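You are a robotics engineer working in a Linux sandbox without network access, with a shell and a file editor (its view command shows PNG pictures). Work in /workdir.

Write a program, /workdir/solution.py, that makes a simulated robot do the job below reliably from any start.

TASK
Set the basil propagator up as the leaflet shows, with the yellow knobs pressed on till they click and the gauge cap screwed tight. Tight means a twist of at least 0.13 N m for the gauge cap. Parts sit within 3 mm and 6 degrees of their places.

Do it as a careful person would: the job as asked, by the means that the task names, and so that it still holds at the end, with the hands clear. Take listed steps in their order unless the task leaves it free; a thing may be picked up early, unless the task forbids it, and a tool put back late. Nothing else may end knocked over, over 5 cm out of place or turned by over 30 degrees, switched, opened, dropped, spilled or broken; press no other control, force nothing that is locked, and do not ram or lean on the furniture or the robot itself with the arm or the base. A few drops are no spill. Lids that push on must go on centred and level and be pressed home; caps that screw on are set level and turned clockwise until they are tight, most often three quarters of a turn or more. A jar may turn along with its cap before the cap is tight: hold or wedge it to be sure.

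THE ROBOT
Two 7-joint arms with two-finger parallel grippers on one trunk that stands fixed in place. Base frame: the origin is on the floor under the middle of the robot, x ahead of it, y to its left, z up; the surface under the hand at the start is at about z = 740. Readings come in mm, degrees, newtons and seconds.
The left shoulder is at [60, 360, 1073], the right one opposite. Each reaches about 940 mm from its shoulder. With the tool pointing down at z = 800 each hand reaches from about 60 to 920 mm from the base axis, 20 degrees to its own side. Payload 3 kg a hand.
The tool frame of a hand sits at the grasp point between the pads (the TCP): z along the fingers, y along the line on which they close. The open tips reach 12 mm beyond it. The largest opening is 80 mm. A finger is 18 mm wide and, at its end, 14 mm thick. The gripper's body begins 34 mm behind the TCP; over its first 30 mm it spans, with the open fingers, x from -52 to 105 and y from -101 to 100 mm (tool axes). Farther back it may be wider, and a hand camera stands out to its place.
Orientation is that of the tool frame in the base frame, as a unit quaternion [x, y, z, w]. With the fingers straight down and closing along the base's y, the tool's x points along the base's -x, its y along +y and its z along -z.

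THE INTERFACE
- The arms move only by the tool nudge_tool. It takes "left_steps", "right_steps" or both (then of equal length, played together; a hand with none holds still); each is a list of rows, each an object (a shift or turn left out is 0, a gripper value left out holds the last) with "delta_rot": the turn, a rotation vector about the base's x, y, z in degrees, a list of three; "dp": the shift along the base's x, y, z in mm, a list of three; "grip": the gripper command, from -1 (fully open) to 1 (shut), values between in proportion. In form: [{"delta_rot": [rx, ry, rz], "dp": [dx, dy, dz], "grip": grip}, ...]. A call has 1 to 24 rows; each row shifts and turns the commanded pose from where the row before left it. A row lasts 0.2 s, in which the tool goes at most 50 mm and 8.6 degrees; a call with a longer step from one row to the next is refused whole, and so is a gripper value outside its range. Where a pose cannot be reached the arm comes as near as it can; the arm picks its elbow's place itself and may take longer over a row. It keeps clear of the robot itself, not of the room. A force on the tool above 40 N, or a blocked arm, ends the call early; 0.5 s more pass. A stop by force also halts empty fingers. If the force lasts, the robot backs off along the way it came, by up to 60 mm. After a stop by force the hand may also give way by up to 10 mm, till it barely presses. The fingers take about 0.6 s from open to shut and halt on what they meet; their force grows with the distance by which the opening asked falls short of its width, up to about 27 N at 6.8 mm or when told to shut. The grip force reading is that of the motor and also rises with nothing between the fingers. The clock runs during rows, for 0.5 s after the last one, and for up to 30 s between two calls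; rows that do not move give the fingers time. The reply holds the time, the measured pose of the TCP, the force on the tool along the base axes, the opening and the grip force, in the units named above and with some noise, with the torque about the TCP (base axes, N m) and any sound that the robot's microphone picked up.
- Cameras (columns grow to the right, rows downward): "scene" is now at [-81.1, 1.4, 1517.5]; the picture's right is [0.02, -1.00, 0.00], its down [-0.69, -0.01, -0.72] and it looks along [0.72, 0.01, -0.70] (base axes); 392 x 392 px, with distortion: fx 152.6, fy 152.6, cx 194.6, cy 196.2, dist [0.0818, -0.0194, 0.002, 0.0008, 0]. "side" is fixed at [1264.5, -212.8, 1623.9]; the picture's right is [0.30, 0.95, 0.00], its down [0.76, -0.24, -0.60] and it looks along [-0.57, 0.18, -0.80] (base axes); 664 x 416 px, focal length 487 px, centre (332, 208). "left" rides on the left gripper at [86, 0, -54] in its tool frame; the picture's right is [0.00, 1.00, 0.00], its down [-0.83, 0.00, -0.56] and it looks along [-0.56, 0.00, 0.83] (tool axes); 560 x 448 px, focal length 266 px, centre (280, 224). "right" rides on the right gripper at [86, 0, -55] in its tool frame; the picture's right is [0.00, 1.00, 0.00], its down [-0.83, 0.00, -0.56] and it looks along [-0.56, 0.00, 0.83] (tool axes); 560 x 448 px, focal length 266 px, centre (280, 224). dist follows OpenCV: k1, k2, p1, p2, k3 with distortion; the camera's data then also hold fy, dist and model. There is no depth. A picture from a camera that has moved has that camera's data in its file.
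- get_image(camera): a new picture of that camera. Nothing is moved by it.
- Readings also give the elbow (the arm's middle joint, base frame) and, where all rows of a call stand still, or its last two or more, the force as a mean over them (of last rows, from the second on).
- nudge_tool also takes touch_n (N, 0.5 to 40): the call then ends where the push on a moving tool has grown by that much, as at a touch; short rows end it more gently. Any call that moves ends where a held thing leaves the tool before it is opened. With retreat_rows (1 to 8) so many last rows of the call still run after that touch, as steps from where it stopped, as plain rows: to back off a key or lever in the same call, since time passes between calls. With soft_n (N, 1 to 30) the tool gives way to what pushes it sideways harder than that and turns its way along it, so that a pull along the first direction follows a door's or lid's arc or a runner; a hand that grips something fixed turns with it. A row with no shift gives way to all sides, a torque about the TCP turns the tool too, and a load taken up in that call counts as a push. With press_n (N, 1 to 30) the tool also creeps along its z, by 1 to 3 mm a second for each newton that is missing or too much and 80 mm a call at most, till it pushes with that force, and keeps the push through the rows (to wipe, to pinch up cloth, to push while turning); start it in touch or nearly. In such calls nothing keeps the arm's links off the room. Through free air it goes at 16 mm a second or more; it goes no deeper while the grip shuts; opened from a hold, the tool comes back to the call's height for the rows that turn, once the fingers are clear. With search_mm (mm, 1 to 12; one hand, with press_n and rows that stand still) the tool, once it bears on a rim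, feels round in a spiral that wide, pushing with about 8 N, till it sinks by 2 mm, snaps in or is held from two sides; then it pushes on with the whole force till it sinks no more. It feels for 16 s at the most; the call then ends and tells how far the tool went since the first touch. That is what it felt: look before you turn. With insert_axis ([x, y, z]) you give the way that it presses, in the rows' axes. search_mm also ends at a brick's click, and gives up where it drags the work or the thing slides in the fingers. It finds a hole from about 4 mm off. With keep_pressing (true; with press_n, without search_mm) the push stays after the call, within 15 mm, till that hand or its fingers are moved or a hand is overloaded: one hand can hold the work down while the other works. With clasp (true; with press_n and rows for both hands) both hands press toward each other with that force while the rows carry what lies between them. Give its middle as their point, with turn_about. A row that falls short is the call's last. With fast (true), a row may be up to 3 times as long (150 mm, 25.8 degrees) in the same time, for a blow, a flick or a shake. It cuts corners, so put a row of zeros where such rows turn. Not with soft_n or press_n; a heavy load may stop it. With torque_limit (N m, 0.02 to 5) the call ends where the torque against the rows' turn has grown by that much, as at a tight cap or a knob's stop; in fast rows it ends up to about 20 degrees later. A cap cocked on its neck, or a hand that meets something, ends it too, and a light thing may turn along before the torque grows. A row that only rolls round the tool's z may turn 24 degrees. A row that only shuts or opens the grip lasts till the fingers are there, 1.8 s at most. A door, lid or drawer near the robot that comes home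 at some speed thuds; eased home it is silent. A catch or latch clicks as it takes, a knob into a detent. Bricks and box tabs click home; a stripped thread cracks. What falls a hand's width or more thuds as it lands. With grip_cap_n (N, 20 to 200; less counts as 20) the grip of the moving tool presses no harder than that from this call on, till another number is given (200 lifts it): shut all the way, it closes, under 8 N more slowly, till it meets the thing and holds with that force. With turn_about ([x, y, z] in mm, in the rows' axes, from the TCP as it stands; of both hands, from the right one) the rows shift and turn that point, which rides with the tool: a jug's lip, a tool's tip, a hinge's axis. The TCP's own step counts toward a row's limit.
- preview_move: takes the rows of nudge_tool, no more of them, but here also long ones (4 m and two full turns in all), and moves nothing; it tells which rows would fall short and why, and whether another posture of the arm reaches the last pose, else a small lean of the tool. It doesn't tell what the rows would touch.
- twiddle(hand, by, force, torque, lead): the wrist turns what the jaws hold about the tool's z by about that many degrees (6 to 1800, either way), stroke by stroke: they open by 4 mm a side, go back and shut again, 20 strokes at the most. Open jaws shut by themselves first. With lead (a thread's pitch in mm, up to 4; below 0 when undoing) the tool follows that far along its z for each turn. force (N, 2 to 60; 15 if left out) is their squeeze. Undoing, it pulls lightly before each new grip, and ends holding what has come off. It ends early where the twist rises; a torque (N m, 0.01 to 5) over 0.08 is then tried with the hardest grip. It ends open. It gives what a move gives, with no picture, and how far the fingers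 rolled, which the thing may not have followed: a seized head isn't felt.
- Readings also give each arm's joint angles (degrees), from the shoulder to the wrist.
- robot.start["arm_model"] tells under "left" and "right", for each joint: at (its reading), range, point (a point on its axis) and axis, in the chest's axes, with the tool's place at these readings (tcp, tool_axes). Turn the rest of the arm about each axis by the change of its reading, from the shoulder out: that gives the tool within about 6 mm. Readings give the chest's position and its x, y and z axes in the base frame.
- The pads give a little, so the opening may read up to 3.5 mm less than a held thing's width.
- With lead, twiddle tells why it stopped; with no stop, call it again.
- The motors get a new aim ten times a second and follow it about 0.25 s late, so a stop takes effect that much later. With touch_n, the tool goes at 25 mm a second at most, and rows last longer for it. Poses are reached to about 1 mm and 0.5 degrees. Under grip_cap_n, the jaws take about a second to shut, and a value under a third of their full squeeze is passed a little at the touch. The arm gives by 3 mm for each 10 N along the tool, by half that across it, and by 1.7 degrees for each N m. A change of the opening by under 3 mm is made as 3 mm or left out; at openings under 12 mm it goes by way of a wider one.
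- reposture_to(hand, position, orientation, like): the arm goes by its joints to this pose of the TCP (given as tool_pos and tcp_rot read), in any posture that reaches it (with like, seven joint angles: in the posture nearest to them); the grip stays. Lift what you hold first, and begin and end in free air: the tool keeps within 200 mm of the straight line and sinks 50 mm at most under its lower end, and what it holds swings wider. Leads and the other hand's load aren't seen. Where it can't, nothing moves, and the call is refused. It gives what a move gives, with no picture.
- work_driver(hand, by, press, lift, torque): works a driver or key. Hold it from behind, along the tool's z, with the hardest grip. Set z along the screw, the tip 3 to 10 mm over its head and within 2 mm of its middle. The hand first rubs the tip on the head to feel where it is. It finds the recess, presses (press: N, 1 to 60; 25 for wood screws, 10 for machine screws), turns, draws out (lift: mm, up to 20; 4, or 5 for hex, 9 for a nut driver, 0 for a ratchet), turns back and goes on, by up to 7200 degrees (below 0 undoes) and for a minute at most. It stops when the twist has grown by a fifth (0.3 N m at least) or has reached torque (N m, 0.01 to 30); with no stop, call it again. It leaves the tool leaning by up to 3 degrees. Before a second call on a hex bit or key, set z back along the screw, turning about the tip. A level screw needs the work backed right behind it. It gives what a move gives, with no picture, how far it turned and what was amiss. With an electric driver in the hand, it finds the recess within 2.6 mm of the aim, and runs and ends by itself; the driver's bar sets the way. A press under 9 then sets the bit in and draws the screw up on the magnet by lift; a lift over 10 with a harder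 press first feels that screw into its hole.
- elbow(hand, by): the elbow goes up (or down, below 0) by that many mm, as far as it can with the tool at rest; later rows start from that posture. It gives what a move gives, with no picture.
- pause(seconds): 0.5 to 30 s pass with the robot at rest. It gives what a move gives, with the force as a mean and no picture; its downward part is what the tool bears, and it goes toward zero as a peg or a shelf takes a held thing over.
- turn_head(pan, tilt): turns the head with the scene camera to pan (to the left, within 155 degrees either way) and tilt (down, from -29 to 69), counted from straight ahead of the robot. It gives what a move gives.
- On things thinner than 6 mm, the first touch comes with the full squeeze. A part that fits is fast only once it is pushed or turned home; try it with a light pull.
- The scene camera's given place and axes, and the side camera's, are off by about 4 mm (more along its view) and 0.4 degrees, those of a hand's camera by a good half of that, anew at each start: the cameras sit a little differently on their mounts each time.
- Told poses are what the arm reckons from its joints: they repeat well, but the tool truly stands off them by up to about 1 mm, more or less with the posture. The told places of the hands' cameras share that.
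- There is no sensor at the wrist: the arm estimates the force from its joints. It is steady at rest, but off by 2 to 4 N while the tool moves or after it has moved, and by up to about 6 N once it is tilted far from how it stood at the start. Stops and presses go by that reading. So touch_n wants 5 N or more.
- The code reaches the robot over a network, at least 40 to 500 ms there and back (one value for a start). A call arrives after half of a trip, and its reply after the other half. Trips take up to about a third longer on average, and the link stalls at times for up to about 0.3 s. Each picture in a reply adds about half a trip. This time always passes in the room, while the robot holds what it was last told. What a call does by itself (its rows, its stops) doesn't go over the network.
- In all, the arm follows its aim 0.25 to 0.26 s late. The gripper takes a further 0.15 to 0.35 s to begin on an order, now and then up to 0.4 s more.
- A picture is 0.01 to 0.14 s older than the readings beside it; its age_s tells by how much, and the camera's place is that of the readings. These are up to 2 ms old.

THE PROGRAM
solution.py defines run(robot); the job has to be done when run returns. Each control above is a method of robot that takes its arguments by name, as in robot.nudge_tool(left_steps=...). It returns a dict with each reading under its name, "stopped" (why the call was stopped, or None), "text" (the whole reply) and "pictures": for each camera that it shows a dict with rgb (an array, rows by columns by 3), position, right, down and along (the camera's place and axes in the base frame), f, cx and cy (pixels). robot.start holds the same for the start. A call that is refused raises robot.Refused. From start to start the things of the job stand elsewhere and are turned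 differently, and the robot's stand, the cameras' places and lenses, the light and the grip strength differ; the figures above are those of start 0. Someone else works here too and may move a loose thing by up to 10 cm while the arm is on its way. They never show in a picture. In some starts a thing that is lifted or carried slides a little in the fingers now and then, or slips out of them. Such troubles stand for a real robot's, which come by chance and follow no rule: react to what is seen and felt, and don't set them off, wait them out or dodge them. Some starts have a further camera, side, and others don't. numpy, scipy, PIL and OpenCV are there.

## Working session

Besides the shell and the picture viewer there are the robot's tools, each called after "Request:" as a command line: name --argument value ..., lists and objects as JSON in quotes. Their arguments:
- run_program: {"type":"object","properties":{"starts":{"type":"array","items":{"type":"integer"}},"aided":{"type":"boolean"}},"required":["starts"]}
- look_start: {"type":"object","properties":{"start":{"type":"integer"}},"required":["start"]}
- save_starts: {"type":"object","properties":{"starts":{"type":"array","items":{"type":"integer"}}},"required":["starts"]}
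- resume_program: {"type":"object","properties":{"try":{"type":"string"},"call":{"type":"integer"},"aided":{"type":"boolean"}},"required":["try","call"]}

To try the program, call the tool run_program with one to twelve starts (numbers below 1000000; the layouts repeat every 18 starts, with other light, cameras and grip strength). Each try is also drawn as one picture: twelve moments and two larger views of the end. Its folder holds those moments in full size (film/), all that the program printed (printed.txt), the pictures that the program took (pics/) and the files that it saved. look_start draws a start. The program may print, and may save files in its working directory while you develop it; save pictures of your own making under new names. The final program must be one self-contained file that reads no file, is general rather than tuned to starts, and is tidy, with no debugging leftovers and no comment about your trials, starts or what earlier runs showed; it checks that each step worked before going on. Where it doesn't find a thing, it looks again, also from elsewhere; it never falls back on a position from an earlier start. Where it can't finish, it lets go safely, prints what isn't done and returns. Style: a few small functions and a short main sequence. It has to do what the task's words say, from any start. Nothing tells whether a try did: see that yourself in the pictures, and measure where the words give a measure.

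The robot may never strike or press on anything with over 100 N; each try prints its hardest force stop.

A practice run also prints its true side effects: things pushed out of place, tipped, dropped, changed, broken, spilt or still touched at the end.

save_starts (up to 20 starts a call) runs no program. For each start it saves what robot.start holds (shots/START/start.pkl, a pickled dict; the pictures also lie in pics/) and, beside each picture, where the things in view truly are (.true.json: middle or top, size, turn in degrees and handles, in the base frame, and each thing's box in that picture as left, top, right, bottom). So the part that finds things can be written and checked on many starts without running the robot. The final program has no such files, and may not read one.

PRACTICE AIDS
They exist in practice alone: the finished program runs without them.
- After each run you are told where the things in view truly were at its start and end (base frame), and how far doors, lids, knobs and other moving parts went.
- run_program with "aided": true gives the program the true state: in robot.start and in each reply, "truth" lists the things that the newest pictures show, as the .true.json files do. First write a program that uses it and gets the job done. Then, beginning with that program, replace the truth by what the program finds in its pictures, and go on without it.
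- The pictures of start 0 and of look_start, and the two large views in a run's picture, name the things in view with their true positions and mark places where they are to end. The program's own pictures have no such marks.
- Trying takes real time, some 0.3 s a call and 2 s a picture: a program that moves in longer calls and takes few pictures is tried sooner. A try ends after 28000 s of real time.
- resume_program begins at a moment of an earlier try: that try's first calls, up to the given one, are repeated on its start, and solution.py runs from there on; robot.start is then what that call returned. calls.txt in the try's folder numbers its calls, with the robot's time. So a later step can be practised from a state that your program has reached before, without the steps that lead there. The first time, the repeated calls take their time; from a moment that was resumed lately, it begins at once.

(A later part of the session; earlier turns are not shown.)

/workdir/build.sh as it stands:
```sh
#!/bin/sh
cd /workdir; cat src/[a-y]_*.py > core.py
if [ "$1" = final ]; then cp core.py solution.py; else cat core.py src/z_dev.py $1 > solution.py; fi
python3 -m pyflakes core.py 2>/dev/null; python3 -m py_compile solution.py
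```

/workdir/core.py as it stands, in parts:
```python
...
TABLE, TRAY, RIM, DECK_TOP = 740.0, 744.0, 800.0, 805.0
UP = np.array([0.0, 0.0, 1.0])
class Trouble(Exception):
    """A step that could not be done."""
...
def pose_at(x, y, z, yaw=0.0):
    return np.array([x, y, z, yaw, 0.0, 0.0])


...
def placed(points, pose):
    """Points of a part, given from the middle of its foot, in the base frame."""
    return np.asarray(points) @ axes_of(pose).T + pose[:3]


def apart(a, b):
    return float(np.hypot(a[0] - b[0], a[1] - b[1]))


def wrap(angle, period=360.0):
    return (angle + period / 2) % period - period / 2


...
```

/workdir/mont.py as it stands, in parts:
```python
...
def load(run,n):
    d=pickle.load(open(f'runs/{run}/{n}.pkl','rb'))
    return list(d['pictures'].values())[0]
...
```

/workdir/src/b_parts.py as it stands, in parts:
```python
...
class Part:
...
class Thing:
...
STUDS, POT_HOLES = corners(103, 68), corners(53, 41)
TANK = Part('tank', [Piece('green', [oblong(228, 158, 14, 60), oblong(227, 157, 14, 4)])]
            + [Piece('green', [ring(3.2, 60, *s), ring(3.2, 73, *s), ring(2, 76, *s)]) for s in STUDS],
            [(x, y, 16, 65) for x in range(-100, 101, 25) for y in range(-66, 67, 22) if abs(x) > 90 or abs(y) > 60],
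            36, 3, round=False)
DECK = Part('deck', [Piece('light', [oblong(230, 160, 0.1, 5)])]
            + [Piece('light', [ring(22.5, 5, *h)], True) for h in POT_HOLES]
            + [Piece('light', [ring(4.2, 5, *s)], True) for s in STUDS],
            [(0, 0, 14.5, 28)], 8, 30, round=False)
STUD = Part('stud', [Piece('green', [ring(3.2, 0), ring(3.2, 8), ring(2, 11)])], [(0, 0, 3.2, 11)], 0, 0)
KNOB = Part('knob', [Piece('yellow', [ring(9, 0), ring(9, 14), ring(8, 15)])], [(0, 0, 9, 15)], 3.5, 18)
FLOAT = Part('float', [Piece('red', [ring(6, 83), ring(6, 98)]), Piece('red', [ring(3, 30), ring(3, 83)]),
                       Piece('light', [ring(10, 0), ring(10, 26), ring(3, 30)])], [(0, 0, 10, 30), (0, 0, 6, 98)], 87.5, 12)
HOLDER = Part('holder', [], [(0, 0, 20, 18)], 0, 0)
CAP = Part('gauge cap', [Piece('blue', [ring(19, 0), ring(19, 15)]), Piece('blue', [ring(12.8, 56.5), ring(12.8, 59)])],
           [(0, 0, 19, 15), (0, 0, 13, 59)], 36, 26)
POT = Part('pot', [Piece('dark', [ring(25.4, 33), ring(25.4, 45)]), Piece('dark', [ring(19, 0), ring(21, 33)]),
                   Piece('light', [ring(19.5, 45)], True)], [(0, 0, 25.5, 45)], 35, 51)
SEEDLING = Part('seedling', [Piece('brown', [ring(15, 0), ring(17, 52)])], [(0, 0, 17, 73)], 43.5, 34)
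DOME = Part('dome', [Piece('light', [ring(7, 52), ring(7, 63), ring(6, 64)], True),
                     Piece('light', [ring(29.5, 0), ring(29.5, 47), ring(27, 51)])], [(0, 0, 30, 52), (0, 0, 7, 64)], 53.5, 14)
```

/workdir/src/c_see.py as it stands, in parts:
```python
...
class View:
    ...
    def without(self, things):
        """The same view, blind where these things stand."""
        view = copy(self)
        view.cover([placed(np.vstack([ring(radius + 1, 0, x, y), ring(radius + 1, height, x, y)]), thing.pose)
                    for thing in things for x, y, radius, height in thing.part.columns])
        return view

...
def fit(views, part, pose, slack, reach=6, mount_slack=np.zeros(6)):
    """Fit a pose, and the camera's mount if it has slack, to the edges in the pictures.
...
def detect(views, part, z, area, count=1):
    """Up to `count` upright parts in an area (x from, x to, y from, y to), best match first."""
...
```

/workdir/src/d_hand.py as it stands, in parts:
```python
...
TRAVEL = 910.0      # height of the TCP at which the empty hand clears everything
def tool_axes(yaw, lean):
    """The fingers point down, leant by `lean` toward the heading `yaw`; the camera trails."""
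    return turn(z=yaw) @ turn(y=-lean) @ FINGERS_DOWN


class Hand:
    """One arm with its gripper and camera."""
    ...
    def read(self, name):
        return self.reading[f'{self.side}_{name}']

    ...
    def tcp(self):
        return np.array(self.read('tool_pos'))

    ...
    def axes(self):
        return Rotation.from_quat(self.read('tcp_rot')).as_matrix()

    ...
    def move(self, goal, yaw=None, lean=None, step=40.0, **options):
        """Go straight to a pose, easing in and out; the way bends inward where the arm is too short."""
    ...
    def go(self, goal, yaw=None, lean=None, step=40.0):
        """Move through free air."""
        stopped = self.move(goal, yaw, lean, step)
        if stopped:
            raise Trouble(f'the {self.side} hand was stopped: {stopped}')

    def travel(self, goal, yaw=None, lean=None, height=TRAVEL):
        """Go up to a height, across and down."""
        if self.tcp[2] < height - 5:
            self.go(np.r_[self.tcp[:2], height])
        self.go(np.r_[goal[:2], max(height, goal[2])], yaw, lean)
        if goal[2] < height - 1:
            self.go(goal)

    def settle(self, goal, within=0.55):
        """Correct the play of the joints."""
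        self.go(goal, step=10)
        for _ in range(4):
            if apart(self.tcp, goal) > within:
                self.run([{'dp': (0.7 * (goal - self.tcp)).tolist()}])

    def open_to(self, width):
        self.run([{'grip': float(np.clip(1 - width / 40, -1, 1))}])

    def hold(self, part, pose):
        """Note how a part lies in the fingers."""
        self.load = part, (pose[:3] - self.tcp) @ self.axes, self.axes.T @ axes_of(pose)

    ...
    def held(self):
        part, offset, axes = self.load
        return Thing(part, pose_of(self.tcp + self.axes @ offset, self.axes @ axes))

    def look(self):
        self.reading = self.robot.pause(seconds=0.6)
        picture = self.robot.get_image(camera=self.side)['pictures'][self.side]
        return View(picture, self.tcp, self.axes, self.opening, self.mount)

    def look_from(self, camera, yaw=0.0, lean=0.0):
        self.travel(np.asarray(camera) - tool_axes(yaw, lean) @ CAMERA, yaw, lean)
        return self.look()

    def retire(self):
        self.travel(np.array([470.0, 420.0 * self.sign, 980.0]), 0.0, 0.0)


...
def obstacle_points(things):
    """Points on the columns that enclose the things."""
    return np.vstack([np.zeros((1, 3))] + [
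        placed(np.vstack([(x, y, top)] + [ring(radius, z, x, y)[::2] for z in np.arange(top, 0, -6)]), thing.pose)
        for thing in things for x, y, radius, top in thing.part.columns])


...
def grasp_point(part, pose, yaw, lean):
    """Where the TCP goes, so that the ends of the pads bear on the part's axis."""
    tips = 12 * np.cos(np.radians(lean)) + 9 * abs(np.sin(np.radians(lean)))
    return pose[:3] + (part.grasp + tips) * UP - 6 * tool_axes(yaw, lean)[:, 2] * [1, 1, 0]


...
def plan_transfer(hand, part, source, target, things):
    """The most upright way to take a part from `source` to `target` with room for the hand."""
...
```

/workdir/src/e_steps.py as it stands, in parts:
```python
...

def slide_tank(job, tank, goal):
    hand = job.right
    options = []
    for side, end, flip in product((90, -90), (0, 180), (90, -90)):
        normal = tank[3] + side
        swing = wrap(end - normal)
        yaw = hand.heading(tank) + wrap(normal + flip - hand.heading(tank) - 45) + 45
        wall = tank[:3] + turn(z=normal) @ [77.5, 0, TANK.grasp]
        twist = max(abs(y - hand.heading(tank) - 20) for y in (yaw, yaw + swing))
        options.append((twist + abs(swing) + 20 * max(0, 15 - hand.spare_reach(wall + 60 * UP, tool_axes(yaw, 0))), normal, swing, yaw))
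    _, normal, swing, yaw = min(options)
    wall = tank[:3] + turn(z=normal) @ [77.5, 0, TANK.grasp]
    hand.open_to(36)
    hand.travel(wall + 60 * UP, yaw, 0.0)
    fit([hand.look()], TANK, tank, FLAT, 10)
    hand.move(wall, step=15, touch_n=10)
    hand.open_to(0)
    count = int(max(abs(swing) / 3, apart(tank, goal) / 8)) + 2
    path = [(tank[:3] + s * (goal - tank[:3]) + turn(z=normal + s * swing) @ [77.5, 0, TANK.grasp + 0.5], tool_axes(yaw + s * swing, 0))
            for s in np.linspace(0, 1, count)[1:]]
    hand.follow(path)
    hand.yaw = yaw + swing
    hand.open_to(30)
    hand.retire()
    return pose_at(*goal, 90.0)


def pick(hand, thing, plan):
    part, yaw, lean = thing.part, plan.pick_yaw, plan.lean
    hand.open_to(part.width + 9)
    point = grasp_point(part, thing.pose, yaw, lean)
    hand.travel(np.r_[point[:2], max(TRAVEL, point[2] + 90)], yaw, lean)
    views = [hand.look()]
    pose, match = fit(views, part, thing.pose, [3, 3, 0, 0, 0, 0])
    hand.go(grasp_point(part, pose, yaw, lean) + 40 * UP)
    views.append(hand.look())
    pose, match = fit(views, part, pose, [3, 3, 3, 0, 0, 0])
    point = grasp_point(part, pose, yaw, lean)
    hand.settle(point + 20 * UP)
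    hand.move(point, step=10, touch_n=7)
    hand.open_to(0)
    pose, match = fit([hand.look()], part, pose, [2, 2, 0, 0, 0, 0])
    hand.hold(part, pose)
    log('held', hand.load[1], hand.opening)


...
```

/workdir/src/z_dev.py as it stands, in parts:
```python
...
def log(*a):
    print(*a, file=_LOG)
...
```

```bash
cd /workdir && python3 - <<'E'
p='src/d_hand.py'; s=open(p).read()
s=s.replace('''        """Move through free air."""
        stopped = self.move(goal, yaw, lean, step)
        if stopped:
''','''        """Move through free air."""
        stopped = self.move(goal, yaw, lean, step)
        if not stopped and np.linalg.norm(self.tcp - goal) > 3:
            stopped = self.move(goal, step=step)
        if stopped:
''')
s=s.replace('''    def open_to(self, width):''','''    def lower(self, goal, step=4.0):
        """Go down to a point or a touch; returns the height left."""
        self.move(goal, step=step, touch_n=6)
        return self.tcp[2] - goal[2]

    def press(self, force, rows, **options):
        """Push straight down; returns whether something snapped in."""
        self.run([{}] * rows, press_n=force, insert_axis=[0, 0, -1], **options)
        return self.heard('snap', 'click')

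    def heard(self, *sounds):
        return any(sound in line for line in self.reading['text'].splitlines() if 'heard' in line for sound in sounds)

    def open_to(self, width):''')
open(p,'w').write(s)
p='src/b_parts.py'; s=open(p).read()
s=s.replace("SEEDLING = Part(","POT_RIM = Part('pot rim', POT.pieces[::2], POT.columns, 0, 0)\nSEEDLING = Part(",1)
open(p,'w').write(s)
E
cat > src/e_job.py <<'E'
# ---------------------------------------------------------------- keeping track of the parts

FLAT = [3, 3, 0, 1.5, 0, 0]
IN_FINGERS = [0.5, 0.5, 2, 0, 2, 2]
LOOKOUTS = {'left': [(480, 230, 1040), (660, 300, 980)], 'right': [(480, -250, 1040), (560, -380, 1000)]}
STOCK_AREA = {'left': (540, 960, 80, 480), 'right': (520, 940, -600, -100)}
STOCK = {'left': {KNOB: 4, FLOAT: 1, CAP: 1}, 'right': {POT: 4, SEEDLING: 4, DOME: 4}}
SEATS = {KNOB: [(*s, 5) for s in STUDS], FLOAT: [(0, 0, -57)], CAP: [(0, 0, 16)], POT: [(*h, -28) for h in POT_HOLES],
         SEEDLING: [(*h, -25) for h in POT_HOLES], DOME: [(*h, 5) for h in POT_HOLES]}
ENTRY = {KNOB: 11, FLOAT: 85, CAP: 25, POT: 33, SEEDLING: 42, DOME: 43}     # height over the seat where it may first touch


class Job:
    """The hands, the loose things, the deck on its tank and the parts fitted to it."""

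    def __init__(self, robot):
        self.left, self.right = Hand(robot, 'left'), Hand(robot, 'right')
        self.loose, self.fixed, self.fitted, self.deck = [], [], [], None

    def seat(self, offset):
        return pose_at(*placed(offset, self.deck * [1, 1, 1, 1, 0, 0]))

    def on_deck(self):
        return [Thing(part, self.seat(offset)) for part, offset in self.fitted]

    def obstacles(self, but=None):
        assembly = [Thing(TANK, self.deck - [0, 0, 60, 0, 0, 0]), Thing(DECK, self.deck)]
        return [t for t in self.loose + self.fixed + assembly + self.on_deck() if t is not but]


def take_stock(job, hand, views=None):
    """Find the parts on this hand's side that are still to be fitted."""
    views = views or [hand.look_from(point, 0, 10) for point in LOOKOUTS[hand.side]]
    job.loose = [t for t in job.loose if t.part not in STOCK[hand.side]]
    for part, count in STOCK[hand.side].items():
        count -= sum(fitted is part for fitted, _ in job.fitted)
        if count:
            found = detect(views, part, TRAY + 3 * (part is FLOAT), STOCK_AREA[hand.side], count)
            job.loose += [Thing(part, pose) for pose, match in found[:count] if match > 0.35]


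def circle_over(hand, pose, height, yaws):
    views = []
    for yaw in yaws:
        hand.travel(pose[:3] + height * UP, hand.sign * yaw, 0.0, height=pose[2] + height)
        views.append(hand.look())
    return views


def calibrate(hand, deck, things=()):
    """Find how the hand's camera sits on its mount, from three sides of the deck."""
    views = [view.without(things) for view in circle_over(hand, deck, 125, (60, -10, -80))]
    for reach in (10, 3):
        deck, match = fit(views, DECK, deck, [8, 8, 2, 3, 0.1, 0.1], reach, mount_slack=np.array([3, 3, 3, 0.3, 0.3, 0.3]))
    return deck


def follow_deck(job, hand, view):
    """Bring the deck's pose up to date, since the tank slides easily."""
    view = view.without(job.on_deck() + ([hand.held] if hand.load else []))
    pose, match = fit([view], DECK, job.deck, [3, 3, 0.5, 1.5, 0, 0], 10)
    if match > 0.45:
        job.deck = pose
    return match > 0.45


# ---------------------------------------------------------------- moving a part

def pick(job, hand, thing, plan):
    """Take a part; False if it isn't where it was seen or isn't caught."""
    part, yaw, lean = thing.part, plan.pick_yaw, plan.lean
    hand.open_to(part.width + 9)
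    point = grasp_point(part, thing.pose, yaw, lean)
    hand.travel(np.r_[point[:2], max(TRAVEL, point[2] + 80)], yaw, lean)
    views = [hand.look()]
    pose, match = fit(views, part, thing.pose, [3, 3, 0, 0, 0, 0])
    if match < 0.35:
        return False
    top = pose[2] + max(column[3] for column in part.columns)
    hand.go(np.r_[grasp_point(part, pose, yaw, lean)[:2], top + 38])
    views.append(hand.look())
    pose, match = fit(views, part, pose, [3, 3, 3, 0, 0, 0])
    point = grasp_point(part, pose, yaw, lean)
    hand.settle(np.r_[point[:2], top + 20])
    short = hand.lower(point, 8)
    if short > 2:
        hand.run([{'dp': [0, 0, 2]}])
    hand.open_to(0)
    pose, match = fit([hand.look()], part, pose, [2, 2, 0, 0, 0, 0])
    hand.hold(part, pose)
    log('held', hand.load[1], hand.opening, 'short', short)
    job.loose.remove(thing)
    return True


def carry(job, hand, foot, yaw):
    """Take the held part over everything on the way and bring its foot to a point."""
    way = np.linspace(hand.tcp[:2], foot[:2], 12)
    points = obstacle_points(job.obstacles())
    near = np.linalg.norm(points[:, None, :2] - way, axis=2).min(1) < 115
    point = foot - tool_axes(yaw, hand.lean) @ hand.load[1]
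    hand.travel(point, yaw, height=point[2] - foot[2] + max(points[near, 2].max(initial=TRAY) + 15, foot[2]))


def line_up(job, hand, offset):
    """Look at the held part and its seat; returns where the TCP is once the part is seated."""
    part = hand.held.part
    view = hand.look()
    pose, match = fit([view], part, hand.held.pose, IN_FINGERS, 5)
    if match > 0.4:
        hand.hold(part, pose)
    follow_deck(job, hand, view)
    seat = job.seat(offset)
    view = view.without([hand.held])
    if part is KNOB:
        seat, _ = fit([view], STUD, seat, [1, 1, 0, 0, 0, 0], 4)
    elif part in (SEEDLING, DOME):
        pot, _ = fit([view], POT_RIM, job.seat((*offset[:2], -28)), [1, 1, 0, 0, 0, 0], 4)
        seat[:2] = pot[:2]
    return seat[:3] - hand.axes @ hand.load[1]


def let_go(hand):
    part = hand.load[0]
    hand.open_to(part.width + 9)
    hand.load = None
    hand.go(hand.tcp + 45 * UP, step=20)


def install(job, hand, part, offset):
    seat = job.seat(offset)
    plans = [(plan_transfer(hand, part, t.pose, seat, job.obstacles(t)), t) for t in job.loose if t.part is part]
    plan, thing = max(plans, key=lambda p: min(p[0].gap, 8) - abs(p[0].lean) / 20)
    log('INSTALL', part.name, offset, plan, thing.pose)
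    if plan.gap < 4 and part is KNOB:
        park(job, hand, FLOAT)
        plan = plan_transfer(hand, part, thing.pose, seat, job.obstacles(thing))
        log(plan)
    if not pick(job, hand, thing, plan):
        raise Trouble('pick')
    carry(job, hand, seat[:3] + (ENTRY[part] + 13) * UP, plan.place_yaw)
    goal = line_up(job, hand, offset)
    hand.settle(goal + (ENTRY[part] + 3) * UP)
    short = hand.lower(goal - 1.5 * UP)
    log('short', hand.tcp - goal)
    hand.look()
    if part is KNOB:
        hand.press(30, 12)
        log('pressed', hand.tcp - goal)
        hand.press(4, 6)
    if part is CAP:
        hand.reading = hand.robot.twiddle(hand=hand.side, by=900, force=15, torque=0.2, lead=3)
        log(hand.reading['text'])
        hand.yaw = float(np.degrees(np.arctan2(-hand.axes[1, 0], -hand.axes[0, 0])))
    let_go(hand)
    job.fitted.append((part, offset))
    view = hand.look()
    follow_deck(job, hand, view)
    fit([view], POT_RIM if part is POT else part, job.seat(offset), [2, 2, 3, 0, 0, 0], 6)


def park(job, hand, part):
    thing = next(t for t in job.loose if t.part is part)
    plan = plan_transfer(hand, part, thing.pose, job.spare, job.obstacles(thing))
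    pick(job, hand, thing, plan)
    carry(job, hand, job.spare[:3] + 12 * UP, plan.place_yaw)
    fit([hand.look()], part, hand.held.pose, IN_FINGERS)
    hand.lower(hand.tcp - 14 * UP)
    pose = hand.held.pose
    let_go(hand)
    pose, _ = fit([hand.look()], part, pose, [2, 2, 1, 0, 2, 2])
    job.loose.append(Thing(part, pose))


E
python3 - <<'E'
s=open('/workdir/src/e_steps.py').read()
a=s.index('def slide_tank'); b=s.index('def pick(')
open('/workdir/src/f_steps.py','w').write('# ---------------------------------------------------------------- the steps\n\n'+s[a:b]+'''def fit_deck(job, deck, tank):
    left = job.left
    views = circle_over(left, tank, 190, (30, -70))
    tank, _ = fit(views, TANK, tank, [6, 6, 0, 3, 0, 0], 10)
    swing = wrap(tank[3] - deck[3], 180)
    left.open_to(50)
    left.travel(deck[:3] + 90 * UP, 0.0, 0.0)
    deck, _ = fit([left.look()], DECK, deck, FLAT)
    grasp = grasp_point(DECK, deck, 0, 0)
    left.settle(grasp + 25 * UP)
    left.lower(grasp, 10)
    left.open_to(0)
    deck, _ = fit([left.look()], DECK, deck, [2, 2, 1, 1, 0.5, 0.5])
    left.hold(DECK, deck)
    left.travel(np.r_[tank[:2], 850], swing, height=880)
    deck, _ = fit([left.look()], DECK, left.held.pose, [2, 2, 1, 1, 0.5, 0.5])
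    left.hold(DECK, deck)
    left.go(np.r_[tank[:2], 845], left.yaw + wrap(tank[3] - deck[3], 180))
    seat = np.r_[tank[:2], RIM] - left.axes @ left.load[1]
    left.settle(seat + 19 * UP)
    left.lower(seat - 2 * UP)
    log('seat', left.tcp - seat)
    left.open_to(50)
    left.load = None
    left.go(np.r_[left.tcp[:2], 900])
    deck, _ = fit([left.look()], DECK, pose_at(*tank[:2], RIM, tank[3]), [2, 2, 1, 1, 0.5, 0.5])
    job.deck = deck * [1, 1, 1, 1, 0, 0]


def run(robot):
    job = Job(robot)
    left, right = job.left, job.right
    views = [left.look_from(point, 0, 10) for point in LOOKOUTS['left']]
    deck = calibrate(left, detect(views[:1], DECK, TRAY, (560, 820, 100, 420))[0][0])
    take_stock(job, left, views)
    job.fixed = [Thing(HOLDER, t.pose) for t in job.loose if t.part is FLOAT]
    job.spare = pose_at(deck[0] - 20, deck[1] + 30, TRAY)
    left.retire()
    views = [right.look_from(point, 0, 10) for point in LOOKOUTS['right']]
    take_stock(job, right, views)
    tank = detect([views[0], right.look_from((540, -80, 1020), 0, 5)], TANK, TABLE, (560, 920, -220, 140))[0][0]
    goal = np.array([min(deck[0] - 22, min(t.pose[0] for t in job.loose if t.part is POT) + 28), deck[1] - 288, TABLE])
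    fit_deck(job, deck, slide_tank(job, tank, goal))
    for part in (KNOB, FLOAT, CAP):
        for offset in sorted(SEATS[part], key=lambda o: -apart(job.seat(o), left.shoulder)):
            install(job, left, part, offset)
    left.retire()
    job.deck = calibrate(right, job.deck, job.on_deck()) * [1, 1, 1, 1, 0, 0]
    take_stock(job, right, views)
    for part in (POT, SEEDLING, DOME):
        for offset in sorted(SEATS[part], key=lambda o: -apart(job.seat(o), right.shoulder)):
            install(job, right, part, offset)
    circle_over(right, job.deck, 160, (0, -80))
    right.retire()
''')
E
rm src/e_steps.py; ./build.sh
```

```text
(no output)
```

Request:
run_program --starts '[7]' --aided true

```text
start 7: the program crashed; ended at 99 s after 56 calls; force stops 0; side effects: none; picture: runs/011_start7/film.png
truly, at the start (base frame, mm): propagator tank middle [716.0, 17.0, 778.0], turned -176.0 degrees; planting deck middle [670.0, 291.0, 758.0], turned -90.0 degrees; level float middle [850.0, 341.0, 796.0], turned -90.0 degrees; seedling pot middle [621.0, -202.0, 766.0], turned -95.0 degrees; basil seedling middle [614.0, -283.0, 780.0], turned 175.0 degrees; clear dome middle [607.0, -368.0, 776.0], turned -95.0 degrees; seedling pot middle [699.0, -208.0, 766.0], turned -95.0 degrees; basil seedling middle [692.0, -290.0, 780.0], turned -150.0 degrees; clear dome middle [685.0, -375.0, 776.0], turned -95.0 degrees; seedling pot middle [776.0, -215.0, 766.0], turned -95.0 degrees; basil seedling middle [770.0, -296.0, 780.0], turned -115.0 degrees; clear dome middle [762.0, -381.0, 776.0], turned -95.0 degrees; seedling pot middle [854.0, -221.0, 766.0], turned -95.0 degrees; basil seedling middle [847.0, -303.0, 780.0],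 turned -80.0 degrees; clear dome middle [840.0, -388.0, 776.0], turned -95.0 degrees; locking knob middle [882.0, 407.0, 751.0], turned 48.0 degrees
truly, at the end (base frame, mm): propagator tank middle [647.0, 4.0, 778.0], turned -90.0 degrees; planting deck middle [664.0, 177.0, 795.0], turned -89.0 degrees; level float middle [850.0, 341.0, 796.0], turned -90.0 degrees; seedling pot middle [621.0, -202.0, 766.0], turned -95.0 degrees; basil seedling middle [614.0, -283.0, 780.0], turned 175.0 degrees; clear dome middle [607.0, -368.0, 776.0], turned -95.0 degrees; seedling pot middle [699.0, -208.0, 766.0], turned -95.0 degrees; basil seedling middle [692.0, -290.0, 780.0], turned -150.0 degrees; clear dome middle [685.0, -375.0, 776.0], turned -95.0 degrees; seedling pot middle [776.0, -215.0, 766.0], turned -95.0 degrees; basil seedling middle [770.0, -296.0, 780.0], turned -115.0 degrees; clear dome middle [762.0, -381.0, 776.0], turned -95.0 degrees; seedling pot middle [854.0, -221.0, 766.0], turned -95.0 degrees; basil seedling middle [847.0, -303.0, 780.0], turned -80.0 degrees; clear dome middle [840.0, -388.0, 776.0], turned -95.0 degrees; locking knob middle [913.0, 293.0, 747.0], turned -160.0 degrees
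Traceback (most recent call last):
  File "solution.py", line 804, in run
    _run(_Robot(robot))
    ~~~~^^^^^^^^^^^^^^^
  File "solution.py", line 735, in run
    fit_deck(job, deck, slide_tank(job, tank, goal))
    ~~~~~~~~^^^^^^^^^^^^^^^^^^^^^^^^^^^^^^^^^^^^^^^^
  File "solution.py", line 707, in fit_deck
    left.travel(np.r_[tank[:2], 850], swing, height=880)
    ~~~~~~~~~~~^^^^^^^^^^^^^^^^^^^^^^^^^^^^^^^^^^^^^^^^^
  File "solution.py", line 376, in travel
    self.go(np.r_[goal[:2], max(height, goal[2])], yaw, lean)
    ~~~~~~~^^^^^^^^^^^^^^^^^^^^^^^^^^^^^^^^^^^^^^^^^^^^^^^^^^
  File "solution.py", line 370, in go
    raise Trouble(f'the {self.side} hand was stopped: {stopped}')
<run_path>.Trouble: the left hand was stopped: stopped in row 8 (left hand): the held thing left the tool; the commanded pose is now the measured one
```

```bash
cd /workdir && grep -v detect runs/011_start7/log.txt | sed -n '/look 12/,/Traceback/p' | cut -c1-260; python3 - <<'E'
import cv2
im=cv2.imread('runs/011_start7/film.png'); print(im.shape)
E
ls runs/011_start7/film
```

```text
  look 12 left tcp [669.2 290.  832.1] yaw 0 lean 0 w 50.0
  fit deck v[12] -> [669.2 290.6 742.1  89.8  -0.   -0. ] d [ 0.1 -0.   0.   0.   0.   0. ] m 1.00 
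#50 90.6 nudge l n8  [669.2, 290.8, 787.2] F [0.1, -0.5, 0.2] Tz 0.04 w 50.0 
#51 92.8 nudge l n5 {'touch_n': 6} [669.5, 291.0, 762.1] F [-0.5, -0.2, 0.7] Tz 0.11 w 50.0 stopped in row 5 (left hand): the force on the tool changed by as much as was asked; the commanded pose now lies on the row's line, as far along as the tool got
#52 94.0 nudge l n1  [669.6, 291.0, 762.2] F [0.4, 1.0, 0.4] Tz 0.09 w 30.0 
  look 13 left tcp [669.6 291.  762.2] yaw 0 lean 0 w 30.0
  fit deck v[13] -> [669.7 290.8 741.9  90.   -0.    0.1] d [ 0.5  0.2 -0.2  0.3  0.   0.1] m 0.96 
#55 97.0 nudge l n5  [669.8, 290.6, 880.1] F [0.7, 0.6, -2.3] Tz 0.09 w 30.2 
#56 98.9 nudge l n12  [653.9, 107.5, 880.7] F [-0.9, 0.2, 0.8] Tz 0.08 w 0.0 stopped in row 8 (left hand): the held thing left the tool; the commanded pose is now the measured one
Traceback (most recent call last):
(1000, 1280, 3)
00_0s.png
01_11s.png
02_16s.png
03_27s.png
04_33s.png
05_46s.png
06_52s.png
07_64s.png
08_73s.png
09_86s.png
10_91s.png
11_99s.png
```

View /workdir/runs/011_start7/film.png

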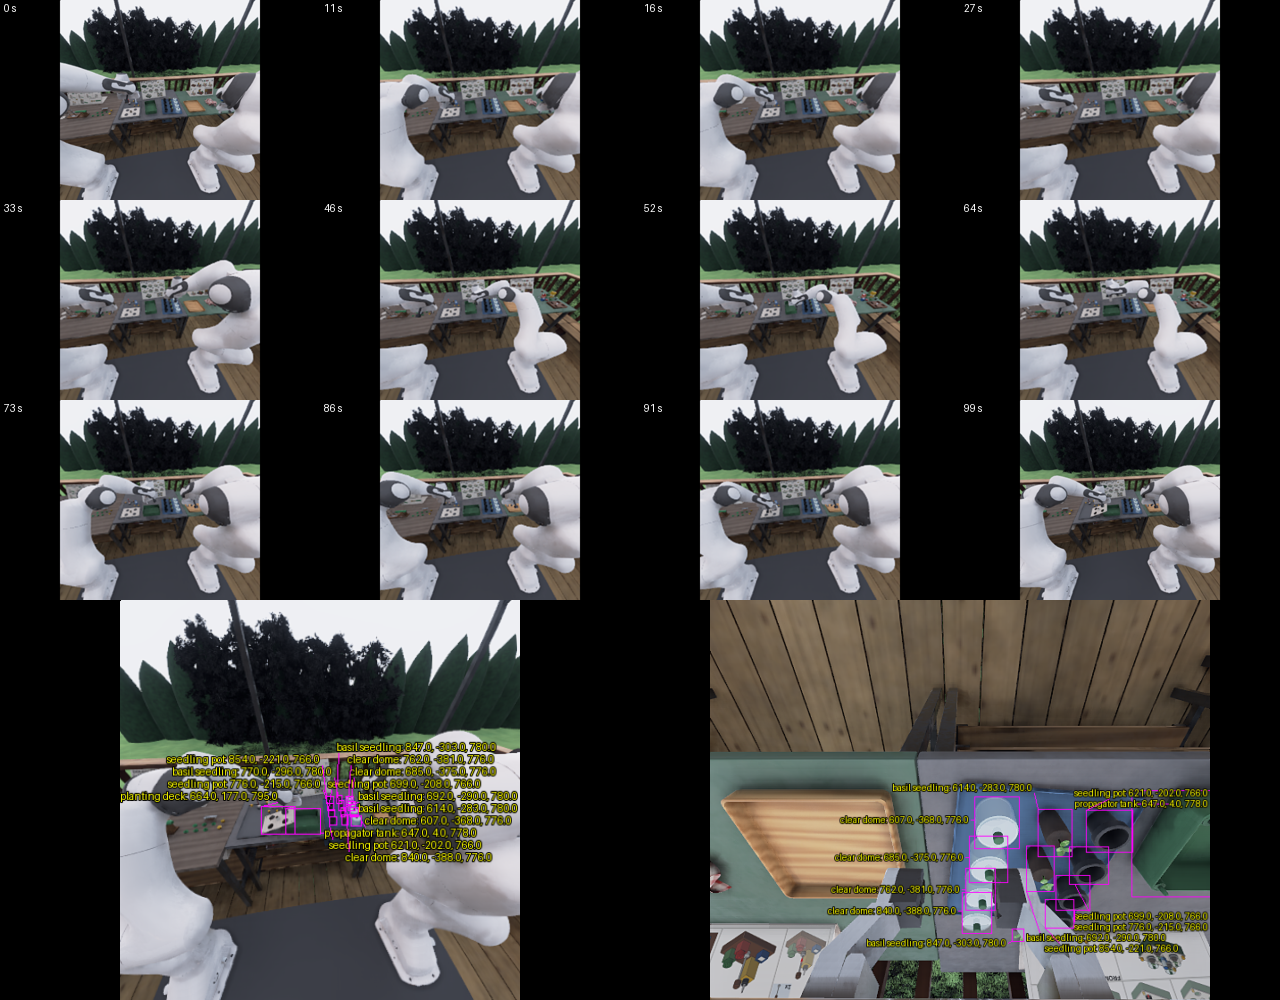

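```bash
cd /workdir && python3 - <<'E'
p='src/e_job.py'; s=open(p).read()
s=s.replace('''    for reach in (10, 3):
        deck, match = fit(views, DECK, deck, [8, 8, 2, 3, 0.1, 0.1], reach,''','''    for reach in (10, 3):
        deck, match = fit(views, DECK, deck, [8, 8, 0, 3, 0, 0], reach,''')
open(p,'w').write(s)
p='src/f_steps.py'; s=open(p).read()
s=s.replace("job.deck = calibrate(right, job.deck, job.on_deck()) * [1, 1, 1, 1, 0, 0]","job.deck = calibrate(right, pose_at(*job.deck[:2], RIM, job.deck[3]), job.on_deck())")
open(p,'w').write(s)
E
./build.sh
```

```text
(no output)
```

Request:
run_program --starts '[9]' --aided true

```text
start 9: the program crashed; ended at 704 s after 504 calls; force stops 1, the hardest at 48 N; side effects: herb knob0 on the floor; herb plug0 broken; herb plug1 broken; herb plug2 broken; herb plug3 broken; herb plug3 is still touched; picture: runs/012_start9/film.png
truly, at the start (base frame, mm): propagator tank middle [761.0, -92.0, 778.0], turned -162.0 degrees; planting deck middle [653.0, 192.0, 758.0], turned -88.0 degrees; level float middle [831.0, 248.0, 796.0], turned -88.0 degrees; seedling pot middle [625.0, -309.0, 766.0], turned -94.0 degrees; basil seedling middle [620.0, -391.0, 780.0], turned 176.0 degrees; clear dome middle [615.0, -476.0, 776.0], turned -94.0 degrees; seedling pot middle [703.0, -314.0, 766.0], turned -94.0 degrees; basil seedling middle [698.0, -396.0, 780.0], turned -149.0 degrees; clear dome middle [692.0, -481.0, 776.0], turned -94.0 degrees; seedling pot middle [781.0, -319.0, 766.0], turned -94.0 degrees; basil seedling middle [776.0, -401.0, 780.0], turned -114.0 degrees; clear dome middle [770.0, -485.0, 776.0], turned -94.0 degrees; seedling pot middle [858.0, -324.0, 766.0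], turned -94.0 degrees; basil seedling middle [853.0, -405.0, 780.0], turned -79.0 degrees; clear dome middle [848.0, -490.0, 776.0], turned -94.0 degrees; locking knob middle [908.0, 258.0, 747.0], turned 150.0 degrees
truly, at the end (base frame, mm): propagator tank middle [631.0, -94.0, 778.0], turned -97.0 degrees; planting deck middle [630.0, -94.0, 814.0], turned -97.0 degrees; level float middle [630.0, -93.0, 793.0], turned -125.0 degrees; seedling pot middle [595.0, -37.0, 794.0], turned -5.0 degrees; basil seedling middle [676.0, -50.0, 811.0], turned -155.0 degrees; clear dome middle [615.0, -476.0, 776.0], turned -94.0 degrees; seedling pot middle [663.0, -151.0, 794.0], turned -98.0 degrees; basil seedling middle [661.0, -154.0, 811.0], turned -156.0 degrees; clear dome middle [692.0, -481.0, 776.0], turned -94.0 degrees; seedling pot middle [676.0, -47.0, 794.0], turned -90.0 degrees; basil seedling middle [592.0, -37.0, 811.0], turned -37.0 degrees; clear dome middle [770.0, -485.0, 776.0], turned -94.0 degrees; seedling pot middle [587.0, -142.0, 814.0], turned -129.0 degrees; basil seedling middle [584.0, -141.0, 881.0], turned -55.0 degrees; clear dome middle [848.0, -490.0, 776.0], turned -94.0 degrees; locking knob middle [680.0, -215.0, 9.0], turned -161.0 degrees
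Traceback (most recent call last):
  File "solution.py", line 804, in run
    _run(_Robot(robot))
    ~~~~^^^^^^^^^^^^^^^
  File "solution.py", line 744, in run
    install(job, right, part, offset)
    ~~~~~~~^^^^^^^^^^^^^^^^^^^^^^^^^^
  File "solution.py", line 630, in install
    carry(job, hand, seat[:3] + (ENTRY[part] + 13) * UP, plan.place_yaw)
    ~~~~~^^^^^^^^^^^^^^^^^^^^^^^^^^^^^^^^^^^^^^^^^^^^^^^^^^^^^^^^^^^^^^^
  File "solution.py", line 591, in carry
    hand.travel(point, yaw, height=point[2] - foot[2] + max(points[near, 2].max(initial=TRAY) + 15, foot[2]))
    ~~~~~~~~~~~^^^^^^^^^^^^^^^^^^^^^^^^^^^^^^^^^^^^^^^^^^^^^^^^^^^^^^^^^^^^^^^^^^^^^^^^^^^^^^^^^^^^^^^^^^^^^^
  File "solution.py", line 378, in travel
    self.go(goal)
    ~~~~~~~^^^^^^
  File "solution.py", line 370, in go
    raise Trouble(f'the {self.side} hand was stopped: {stopped}')
<run_path>.Trouble: the right hand was stopped: stopped in row 1 (right hand): the force on the tool passed its limit at 48 N (the readings are from after the stop); the commanded pose is now the measured one
```

```bash
cd /workdir && cat > lg.sh <<'E'
#!/bin/sh
# lg.sh run from to : condensed log
sed -n "/$2/,/${3:-NEVERMATCH}/p" runs/$1*/log.txt | grep -v -E '^#.*\] Tz [-0-9.]+ w [0-9.]+ $' | grep -v '^  look' | sed -e 's/stopped in row [0-9]* ([a-z]* hand): the force on the tool changed.*/TOUCH/' -e 's/np.float64(\([-0-9]*\.[0-9]\)[0-9]*)/\1/g' -e 's/  */ /g' -e 's/ 0\. 0\. 0\. *\]/]/g' -e "s/{'touch_n': 6}//" -e 's/nudge //' | cut -c1-${4:-190}
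E
chmod +x lg.sh; ./lg.sh 012 'INSTALL knob' 'INSTALL pot' 230
```

```text
INSTALL knob (-103, -68, 5) Plan(lean=18, pick_yaw=-26.7, place_yaw=-31.0, gap=11.5) [785.5 274.4 744.]
 fit knob v[16] -> [785.6 274.2 744.] d [ 0.1 -0.2 0.] m 1.00 
 fit knob v[16, 17] -> [786.2 273.8 742.9] d [ 0.6 -0.4 -1.1] m 1.00 
 fit knob v[18] -> [785.9 274. 742.9] d [-0.2 0.3 0.] m 1.00 
held [ 3.9 0.2 17.1] 16.7 short -0.09343101060755998
 fit knob v[19] -> [ 700.8 -198.6 829.6 -4.4 0.3 0.4] d [-0. -0.1 0. 0. 0.3 0.4] m 0.99 
 fit deck v[19] -> [631.7 -96.2 800.2 90.4 0. -0. ] d [-0.3 -0.1 0.1 -0.2 0. 0. ] m 0.95 
 fit stud v[19] -> [ 699.1 -198.5 805.2] d [-1.3 0.2 0.] m 0.85 
#88 136.6 l n6  [697.9, -198.1, 823.9] F [1.2, 0.8, 2.6] Tz -0.17 w 16.7 TOUCH
short [ 0.2 -0.4 1.2]
#91 140.9 l n12 {'press_n': 30, 'insert_axis': [0, 0, -1]} [699.9, -199.3, 820.6] F [-8.0, 8.7, 29.9] Tz -0.27 w 16.7 heard: snap
pressed [ 2.2 -1.6 -2.1]
 fit deck v[21] -> [631.5 -95.3 800.3 90.6 0. -0. ] d [-0.2 0.9 0.1 0.2 0. 0. ] m 0.94 
 fit knob v[21] -> [ 701.3 -199.2 804.] d [ 0.7 -1.7 -1.2] m 1.00 
INSTALL knob (-103, 68, 5) Plan(lean=0, pick_yaw=24.8, place_yaw=-47.9, gap=10.2) [776.5 166.5 744.]
 fit knob v[22] -> [776.3 165.6 744.] d [-0.2 -0.9 0.] m 1.00 
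 fit knob v[22, 23] -> [776.9 165.8 742.4] d [ 0.6 0.2 -1.6] m 1.00 
 fit knob v[24] -> [777.1 165.3 742.4] d [ 0.2 -0.5 0.] m 1.00 
held [ 0.2 -0.6 15.8] 16.7 short 0.1634387078211148
 fit knob v[25] -> [ 565.6 -198.8 829.4 -72.6 -0.6 1. ] d [ 0.6 0.3 -0.1 0. -0.2 1. ] m 1.00 
 fit deck v[25] -> [631. -95. 800.3 90.7 0. -0. ] d [-0.4 0.3 -0. 0.1 0. 0. ] m 0.96 
 fit stud v[25] -> [ 563.3 -198.2 805.3] d [-1.1 0.6 0.] m 0.85 
#117 172.9 l n7  [563.3, -198.3, 821.6] F [-0.5, -0.3, 0.6] Tz -0.1 w 16.7 TOUCH
short [ 0.2 -0.1 0.4]
#120 177.1 l n12 {'press_n': 30, 'insert_axis': [0, 0, -1]} [563.6, -199.3, 820.1] F [-7.3, 9.7, 29.2] Tz 0.03 w 16.7 heard: snap
pressed [ 0.5 -1.1 -1.1]
 fit deck v[27] -> [631.1 -94.5 800.1 90.5 0. -0. ] d [ 0. 0.5 -0.1 -0.2 0. 0. ] m 0.95 
 fit knob v[27] -> [ 564. -199. 803.4] d [ 0. -0.9 -1.8] m 1.00 
INSTALL knob (103, -68, 5) Plan(lean=0, pick_yaw=-9.4, place_yaw=-28.7, gap=14.0) [778.6 106.8 744.]
 fit knob v[28] -> [778.5 106. 744.] d [-0.1 -0.8 0.] m 1.00 
 fit knob v[28, 29] -> [779.2 105.9 742.] d [ 0.7 -0.1 -2.] m 1.00 
 fit knob v[30] -> [779. 106.2 742.] d [-0.3 0.3 0.] m 1.00 
held [ 0.2 0. 15.3] 17.3 short -0.3212492391540991
 fit knob v[31] -> [698.5 9.6 829.5 -19. 0.3 0.2] d [ 0.3 -0.1 0.2 0. 0.5 0.9] m 1.00 
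 fit deck v[31] -> [631.5 -94.5 799.8 90.5 0. -0. ] d [ 0.4 0. -0.3] m 0.83 
 fit stud v[31] -> [698.2 8.8 804.8] d [-0.4 -0.3 0.] m 0.87 
#149 209.4 l n7  [697.7, 8.6, 820.9] F [-0.9, 1.1, 0.6] Tz -0.18 w 17.3 TOUCH
short [-0.3 -0.2 1.1]
#152 213.6 l n12 {'press_n': 30, 'insert_axis': [0, 0, -1]} [699.3, 7.7, 818.2] F [-8.2, 7.4, 29.9] Tz -0.18 w 17.3 heard: snap
pressed [ 1.3 -1.1 -1.6]
 fit deck v[33] -> [631.2 -94.2 799.8 90.8 0. -0. ] d [-0.3 0.3 0. 0.3 0. 0. ] m 0.86 
 fit knob v[33] -> [699.5 8.1 803.3] d [ 1.8 -1.6 -1.5] m 1.00 
INSTALL knob (103, 68, 5) Plan(lean=23, pick_yaw=-6.8, place_yaw=-35.0, gap=0.0) [904.5 258.5 744.]
 fit float v[34] -> [830.6 247.9 747.] d [ 0.2 -0.3 0.] m 0.79 
 fit float v[34, 35] -> [832.5 247.6 743.8] d [ 1.9 -0.3 -3.2] m 0.81 
 fit float v[36] -> [832.8 247.6 743.8] d [0.3 0. 0.] m 0.78 
held [-0. -0.1 99.8] 11.2 short 0.28775343495624384
 fit float v[37] -> [633.6 222.1 755.6 -5.1 0.1 0.1] d [-0.1 0.2 0.4 0. -0.3 0.1] m 0.93 
 fit float v[38] -> [633.6 221.1 741.3 -5.2 0. -0.3] d [-0.3 -0.1 -0.4 0. 0.1 -0.4] m 0.96 
Plan(lean=23, pick_yaw=-26.8, place_yaw=-35.0, gap=13.5)
 fit knob v[39] -> [907. 258.8 744.] d [2.5 0.3 0.] m 0.98 
 fit knob v[39, 40] -> [909.7 257.4 738.8] d [ 2.7 -1.4 -5.2] m 0.96 
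 fit knob v[41] -> [911.5 258.9 738.8] d [1.9 1.5 0.] m 0.74 
held [ 3.8 1.9 18. ] 17.3 short -0.16579261005165336
 fit knob v[42] -> [561.2 6.3 827.8 -8.3 2. -1.1] d [-0.8 -1. -0.1 0. 1.6 -1.7] m 0.79 
 fit deck v[42] -> [628.9 -88.8 801.2 90.8 0. -0. ] d [-2.2 5.4 1.4 -0.1 0. 0. ] m 0.77 
 fit stud v[42] -> [558.4 10.6 806.2] d [-1.1 -2.7 0.] m 0.76 
#206 274.5 l n7  [555.2, 11.8, 832.8] F [0.4, 1.3, 1.4] Tz -0.24 w 17.3 TOUCH
short [-0.1 -0.2 8.5]
pressed [ 1. -1. -4.5]
#212 282.8 l n4 [555.1, 12.2, 862.3] F [1.0, 1.5, 0.3] Tz -0.17 w 27.5 heard: thud, thud
 fit deck v[44] -> [630.3 -91.1 801.7 90.5 0. -0. ] d [ 1.3 -2.4 0.5 -0.2 0. 0. ] m 0.81 
 fit knob v[44] -> [561.3 11.2 806.7] d [0. 0. 0.] m 0.00 
INSTALL float (0, 0, -57) Plan(lean=0, pick_yaw=-13.6, place_yaw=-38.3, gap=2.4) [633.6 221.1 741.3 -5.2 0. -0.3]
 fit float v[45] -> [633.5 221.2 741.3 -5.2 0. -0.3] d [-0.1 0.1 0.] m 0.97 
 fit float v[45, 46] -> [633.8 221.2 740.9 -5.2 0. -0.3] d [ 0.3 0. -0.4] m 0.96 
 fit float v[47] -> [634.9 221.2 740.9 -5.2 0. -0.3] d [1.1 0. 0.] m 0.72 
held [-0.8 0.3 99. ] 11.2 short -0.4778709285392324
 fit float v[48] -> [629.7 -91. 842.1 -30. 0.1 0.6] d [-1. -0.1 -0.5 0. -0. 1.1] m 0.73 
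 fit deck v[48] -> [631.9 -95.7 800.1 90.6 0. -0. ] d [ 1.7 -4.6 -1.6 0.1 0. 0. ] m 0.91 
short [-0.4 -0.3 -0.7]
 fit deck v[50] -> [631.7 -95.4 800. 90.6 0. -0. ] d [-0.2 0.3 -0.2 -0. 0. 0. ] m 0.94 
 fit float v[50] -> [631.7 -95.7 740.1] d [-0.1 -0.3 -2.9] m 0.33 
INSTALL gauge cap (0, 0, 16) Plan(lean=6, pick_yaw=-15.2, place_yaw=-38.5, gap=50.0) [835. 148.5 744.]
 fit gauge cap v[51] -> [835.1 147.9 744.] d [ 0. -0.6 0.] m 0.76 
 fit gauge cap v[51, 52] -> [836.2 147.4 741.] d [ 1.1 -0.5 -3.] m 0.85 
 fit gauge cap v[53] -> [836.9 146.6 741.] d [ 0.7 -0.9 0.] m 0.46 
held [ 3.4 -0.2 48.5] 26.9 short -0.2916906948172482
 fit gauge cap v[54] -> [631.2 -95.5 854.4 -23.4 -0.7 -0.7] d [ 0.3 0.4 0.3 0. -1.1 -0.7] m 0.81 
 fit deck v[54] -> [631.7 -95.5 800. 90.6 0. -0. ] d [-0. -0.1 0.] m 0.93 
#265 347.1 l n12  [630.8, -95.4, 868.2] F [0.5, 2.1, 1.1] Tz 0.04 w 25.8 TOUCH
short [ 0.5 -0.6 3.9]
#268 410.4 twidd l n0 {'by': 900, 'force': 15, 'torque': 0.2, 'lead': 3} [631.2, -93.2, 864.4] F [-0.4, 2.0, 0.9] Tz -0.13 w 41.1 fingers rolled: 712.0|strokes: 6|stopped: the twist at the wrist rose to the torque asked for
clock: 410.4
left_tool_pos: [631.2, -93.2, 864.4]
left_tcp_rot: [0.904, 0.426, 0.016, 0.037]
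left_force: [-0.4, 2.0, 0.9]
left_mean force: [-0.12, 1.99, 0.83]
left_torque: [0.01, 0.25, -0.13]
left_gripper_width: 41.1
left_grip_force: 0.0
left_joint angles: [18.7, 46.6, 24.8, 85.6, -23.4, 48.2, -78.5]
left_elbow: [315.0, 237.0, 1236.0]
right_tool_pos: [470.5, -420.0, 980.0]
right_tcp_rot: [-0.001, 1.0, 0.001, 0.001]
right_force: [-2.0, 1.0, 1.8]
right_mean force: [-1.96, 1.02, 1.8]
right_torque: [-0.06, -0.23, 0.12]
right_gripper_width: 29.9
right_grip_force: 0.0
right_joint angles: [-58.2, -23.3, 50.6, 149.2, 24.2, 48.7, -26.6]
right_elbow: [74.1, -261.0, 1384.1]
chest position: [0.1, -0.1, 1073.0]
chest axes: [[1.0, 0.0, 0.0], [0.0, 1.0, 0.0], [0.0, 0.0, 1.0]]
head pan, tilt: [-11.3, 45.1]
fingers rolled: 712.0
strokes: 6
stopped: the twist at the wrist rose to the torque asked for
 fit deck v[56] -> [632.8 -93.3 799.8 83.4 0. -0. ] d [ 1.2 2.2 -0.2 -7.2 0. 0. ] m 0.81 
 fit gauge cap v[56] -> [631.9 -94.3 812.2] d [-0.9 -1. -3.6] m 0.83 
 fit deck v[57, 58, 59] -> [632.6 -92.1 800. 83.5 0. 0. ] d [-0.3 1.2 0. 0.1 0. 0. ] m 0.87 [-0.23, -0.92, 1.97, 0.2, -0.07, -0.02]
 fit deck v[57, 58, 59] -> [632.6 -92.1 800. 83.5 0. 0. ] d [ 0. 0. 0. -0. 0. 0.] m 0.87 [-0.19, -0.9, 1.97, 0.2, -0.08, -0.0]
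 detect pot v[6, 7] [([703.0, -313.0, 744.0, 0.0], 0.67), ([780.0, -318.0, 744.0, 0.0], 0.66), ([625.0, -309.0, 744.0, 0.0], 0.65), ([858.0, -322.0, 744.0, 0.0], 0.6), ([859.0, -406.0, 744.0, 0.0], 0.23), ([782.0, -398.0, 744.0, 0
 detect seedling v[6, 7] [([620.0, -390.0, 744.0, 0.0], 0.87), ([698.0, -395.0, 744.0, 0.0], 0.8), ([777.0, -399.0, 744.0, 0.0], 0.73), ([852.0, -404.0, 744.0, 0.0], 0.72), ([699.0, -313.0, 744.0, 0.0], 0.49), ([622.0, -309.0, 744
 detect dome v[6, 7] [([693.0, -479.0, 744.0, 0.0], 0.75), ([770.0, -483.0, 744.0, 0.0], 0.73), ([615.0, -474.0, 744.0, 0.0], 0.67), ([847.0, -488.0, 744.0, 0.0], 0.65), ([686.0, -315.0, 744.0, 0.0], 0.13), ([659.0, -292.0, 744.0,
INSTALL pot (53, -41, -28) Plan(lean=0, pick_yaw=3.3, place_yaw=7.0, gap=8.0) [ 779.9 -317.5 744.]
```

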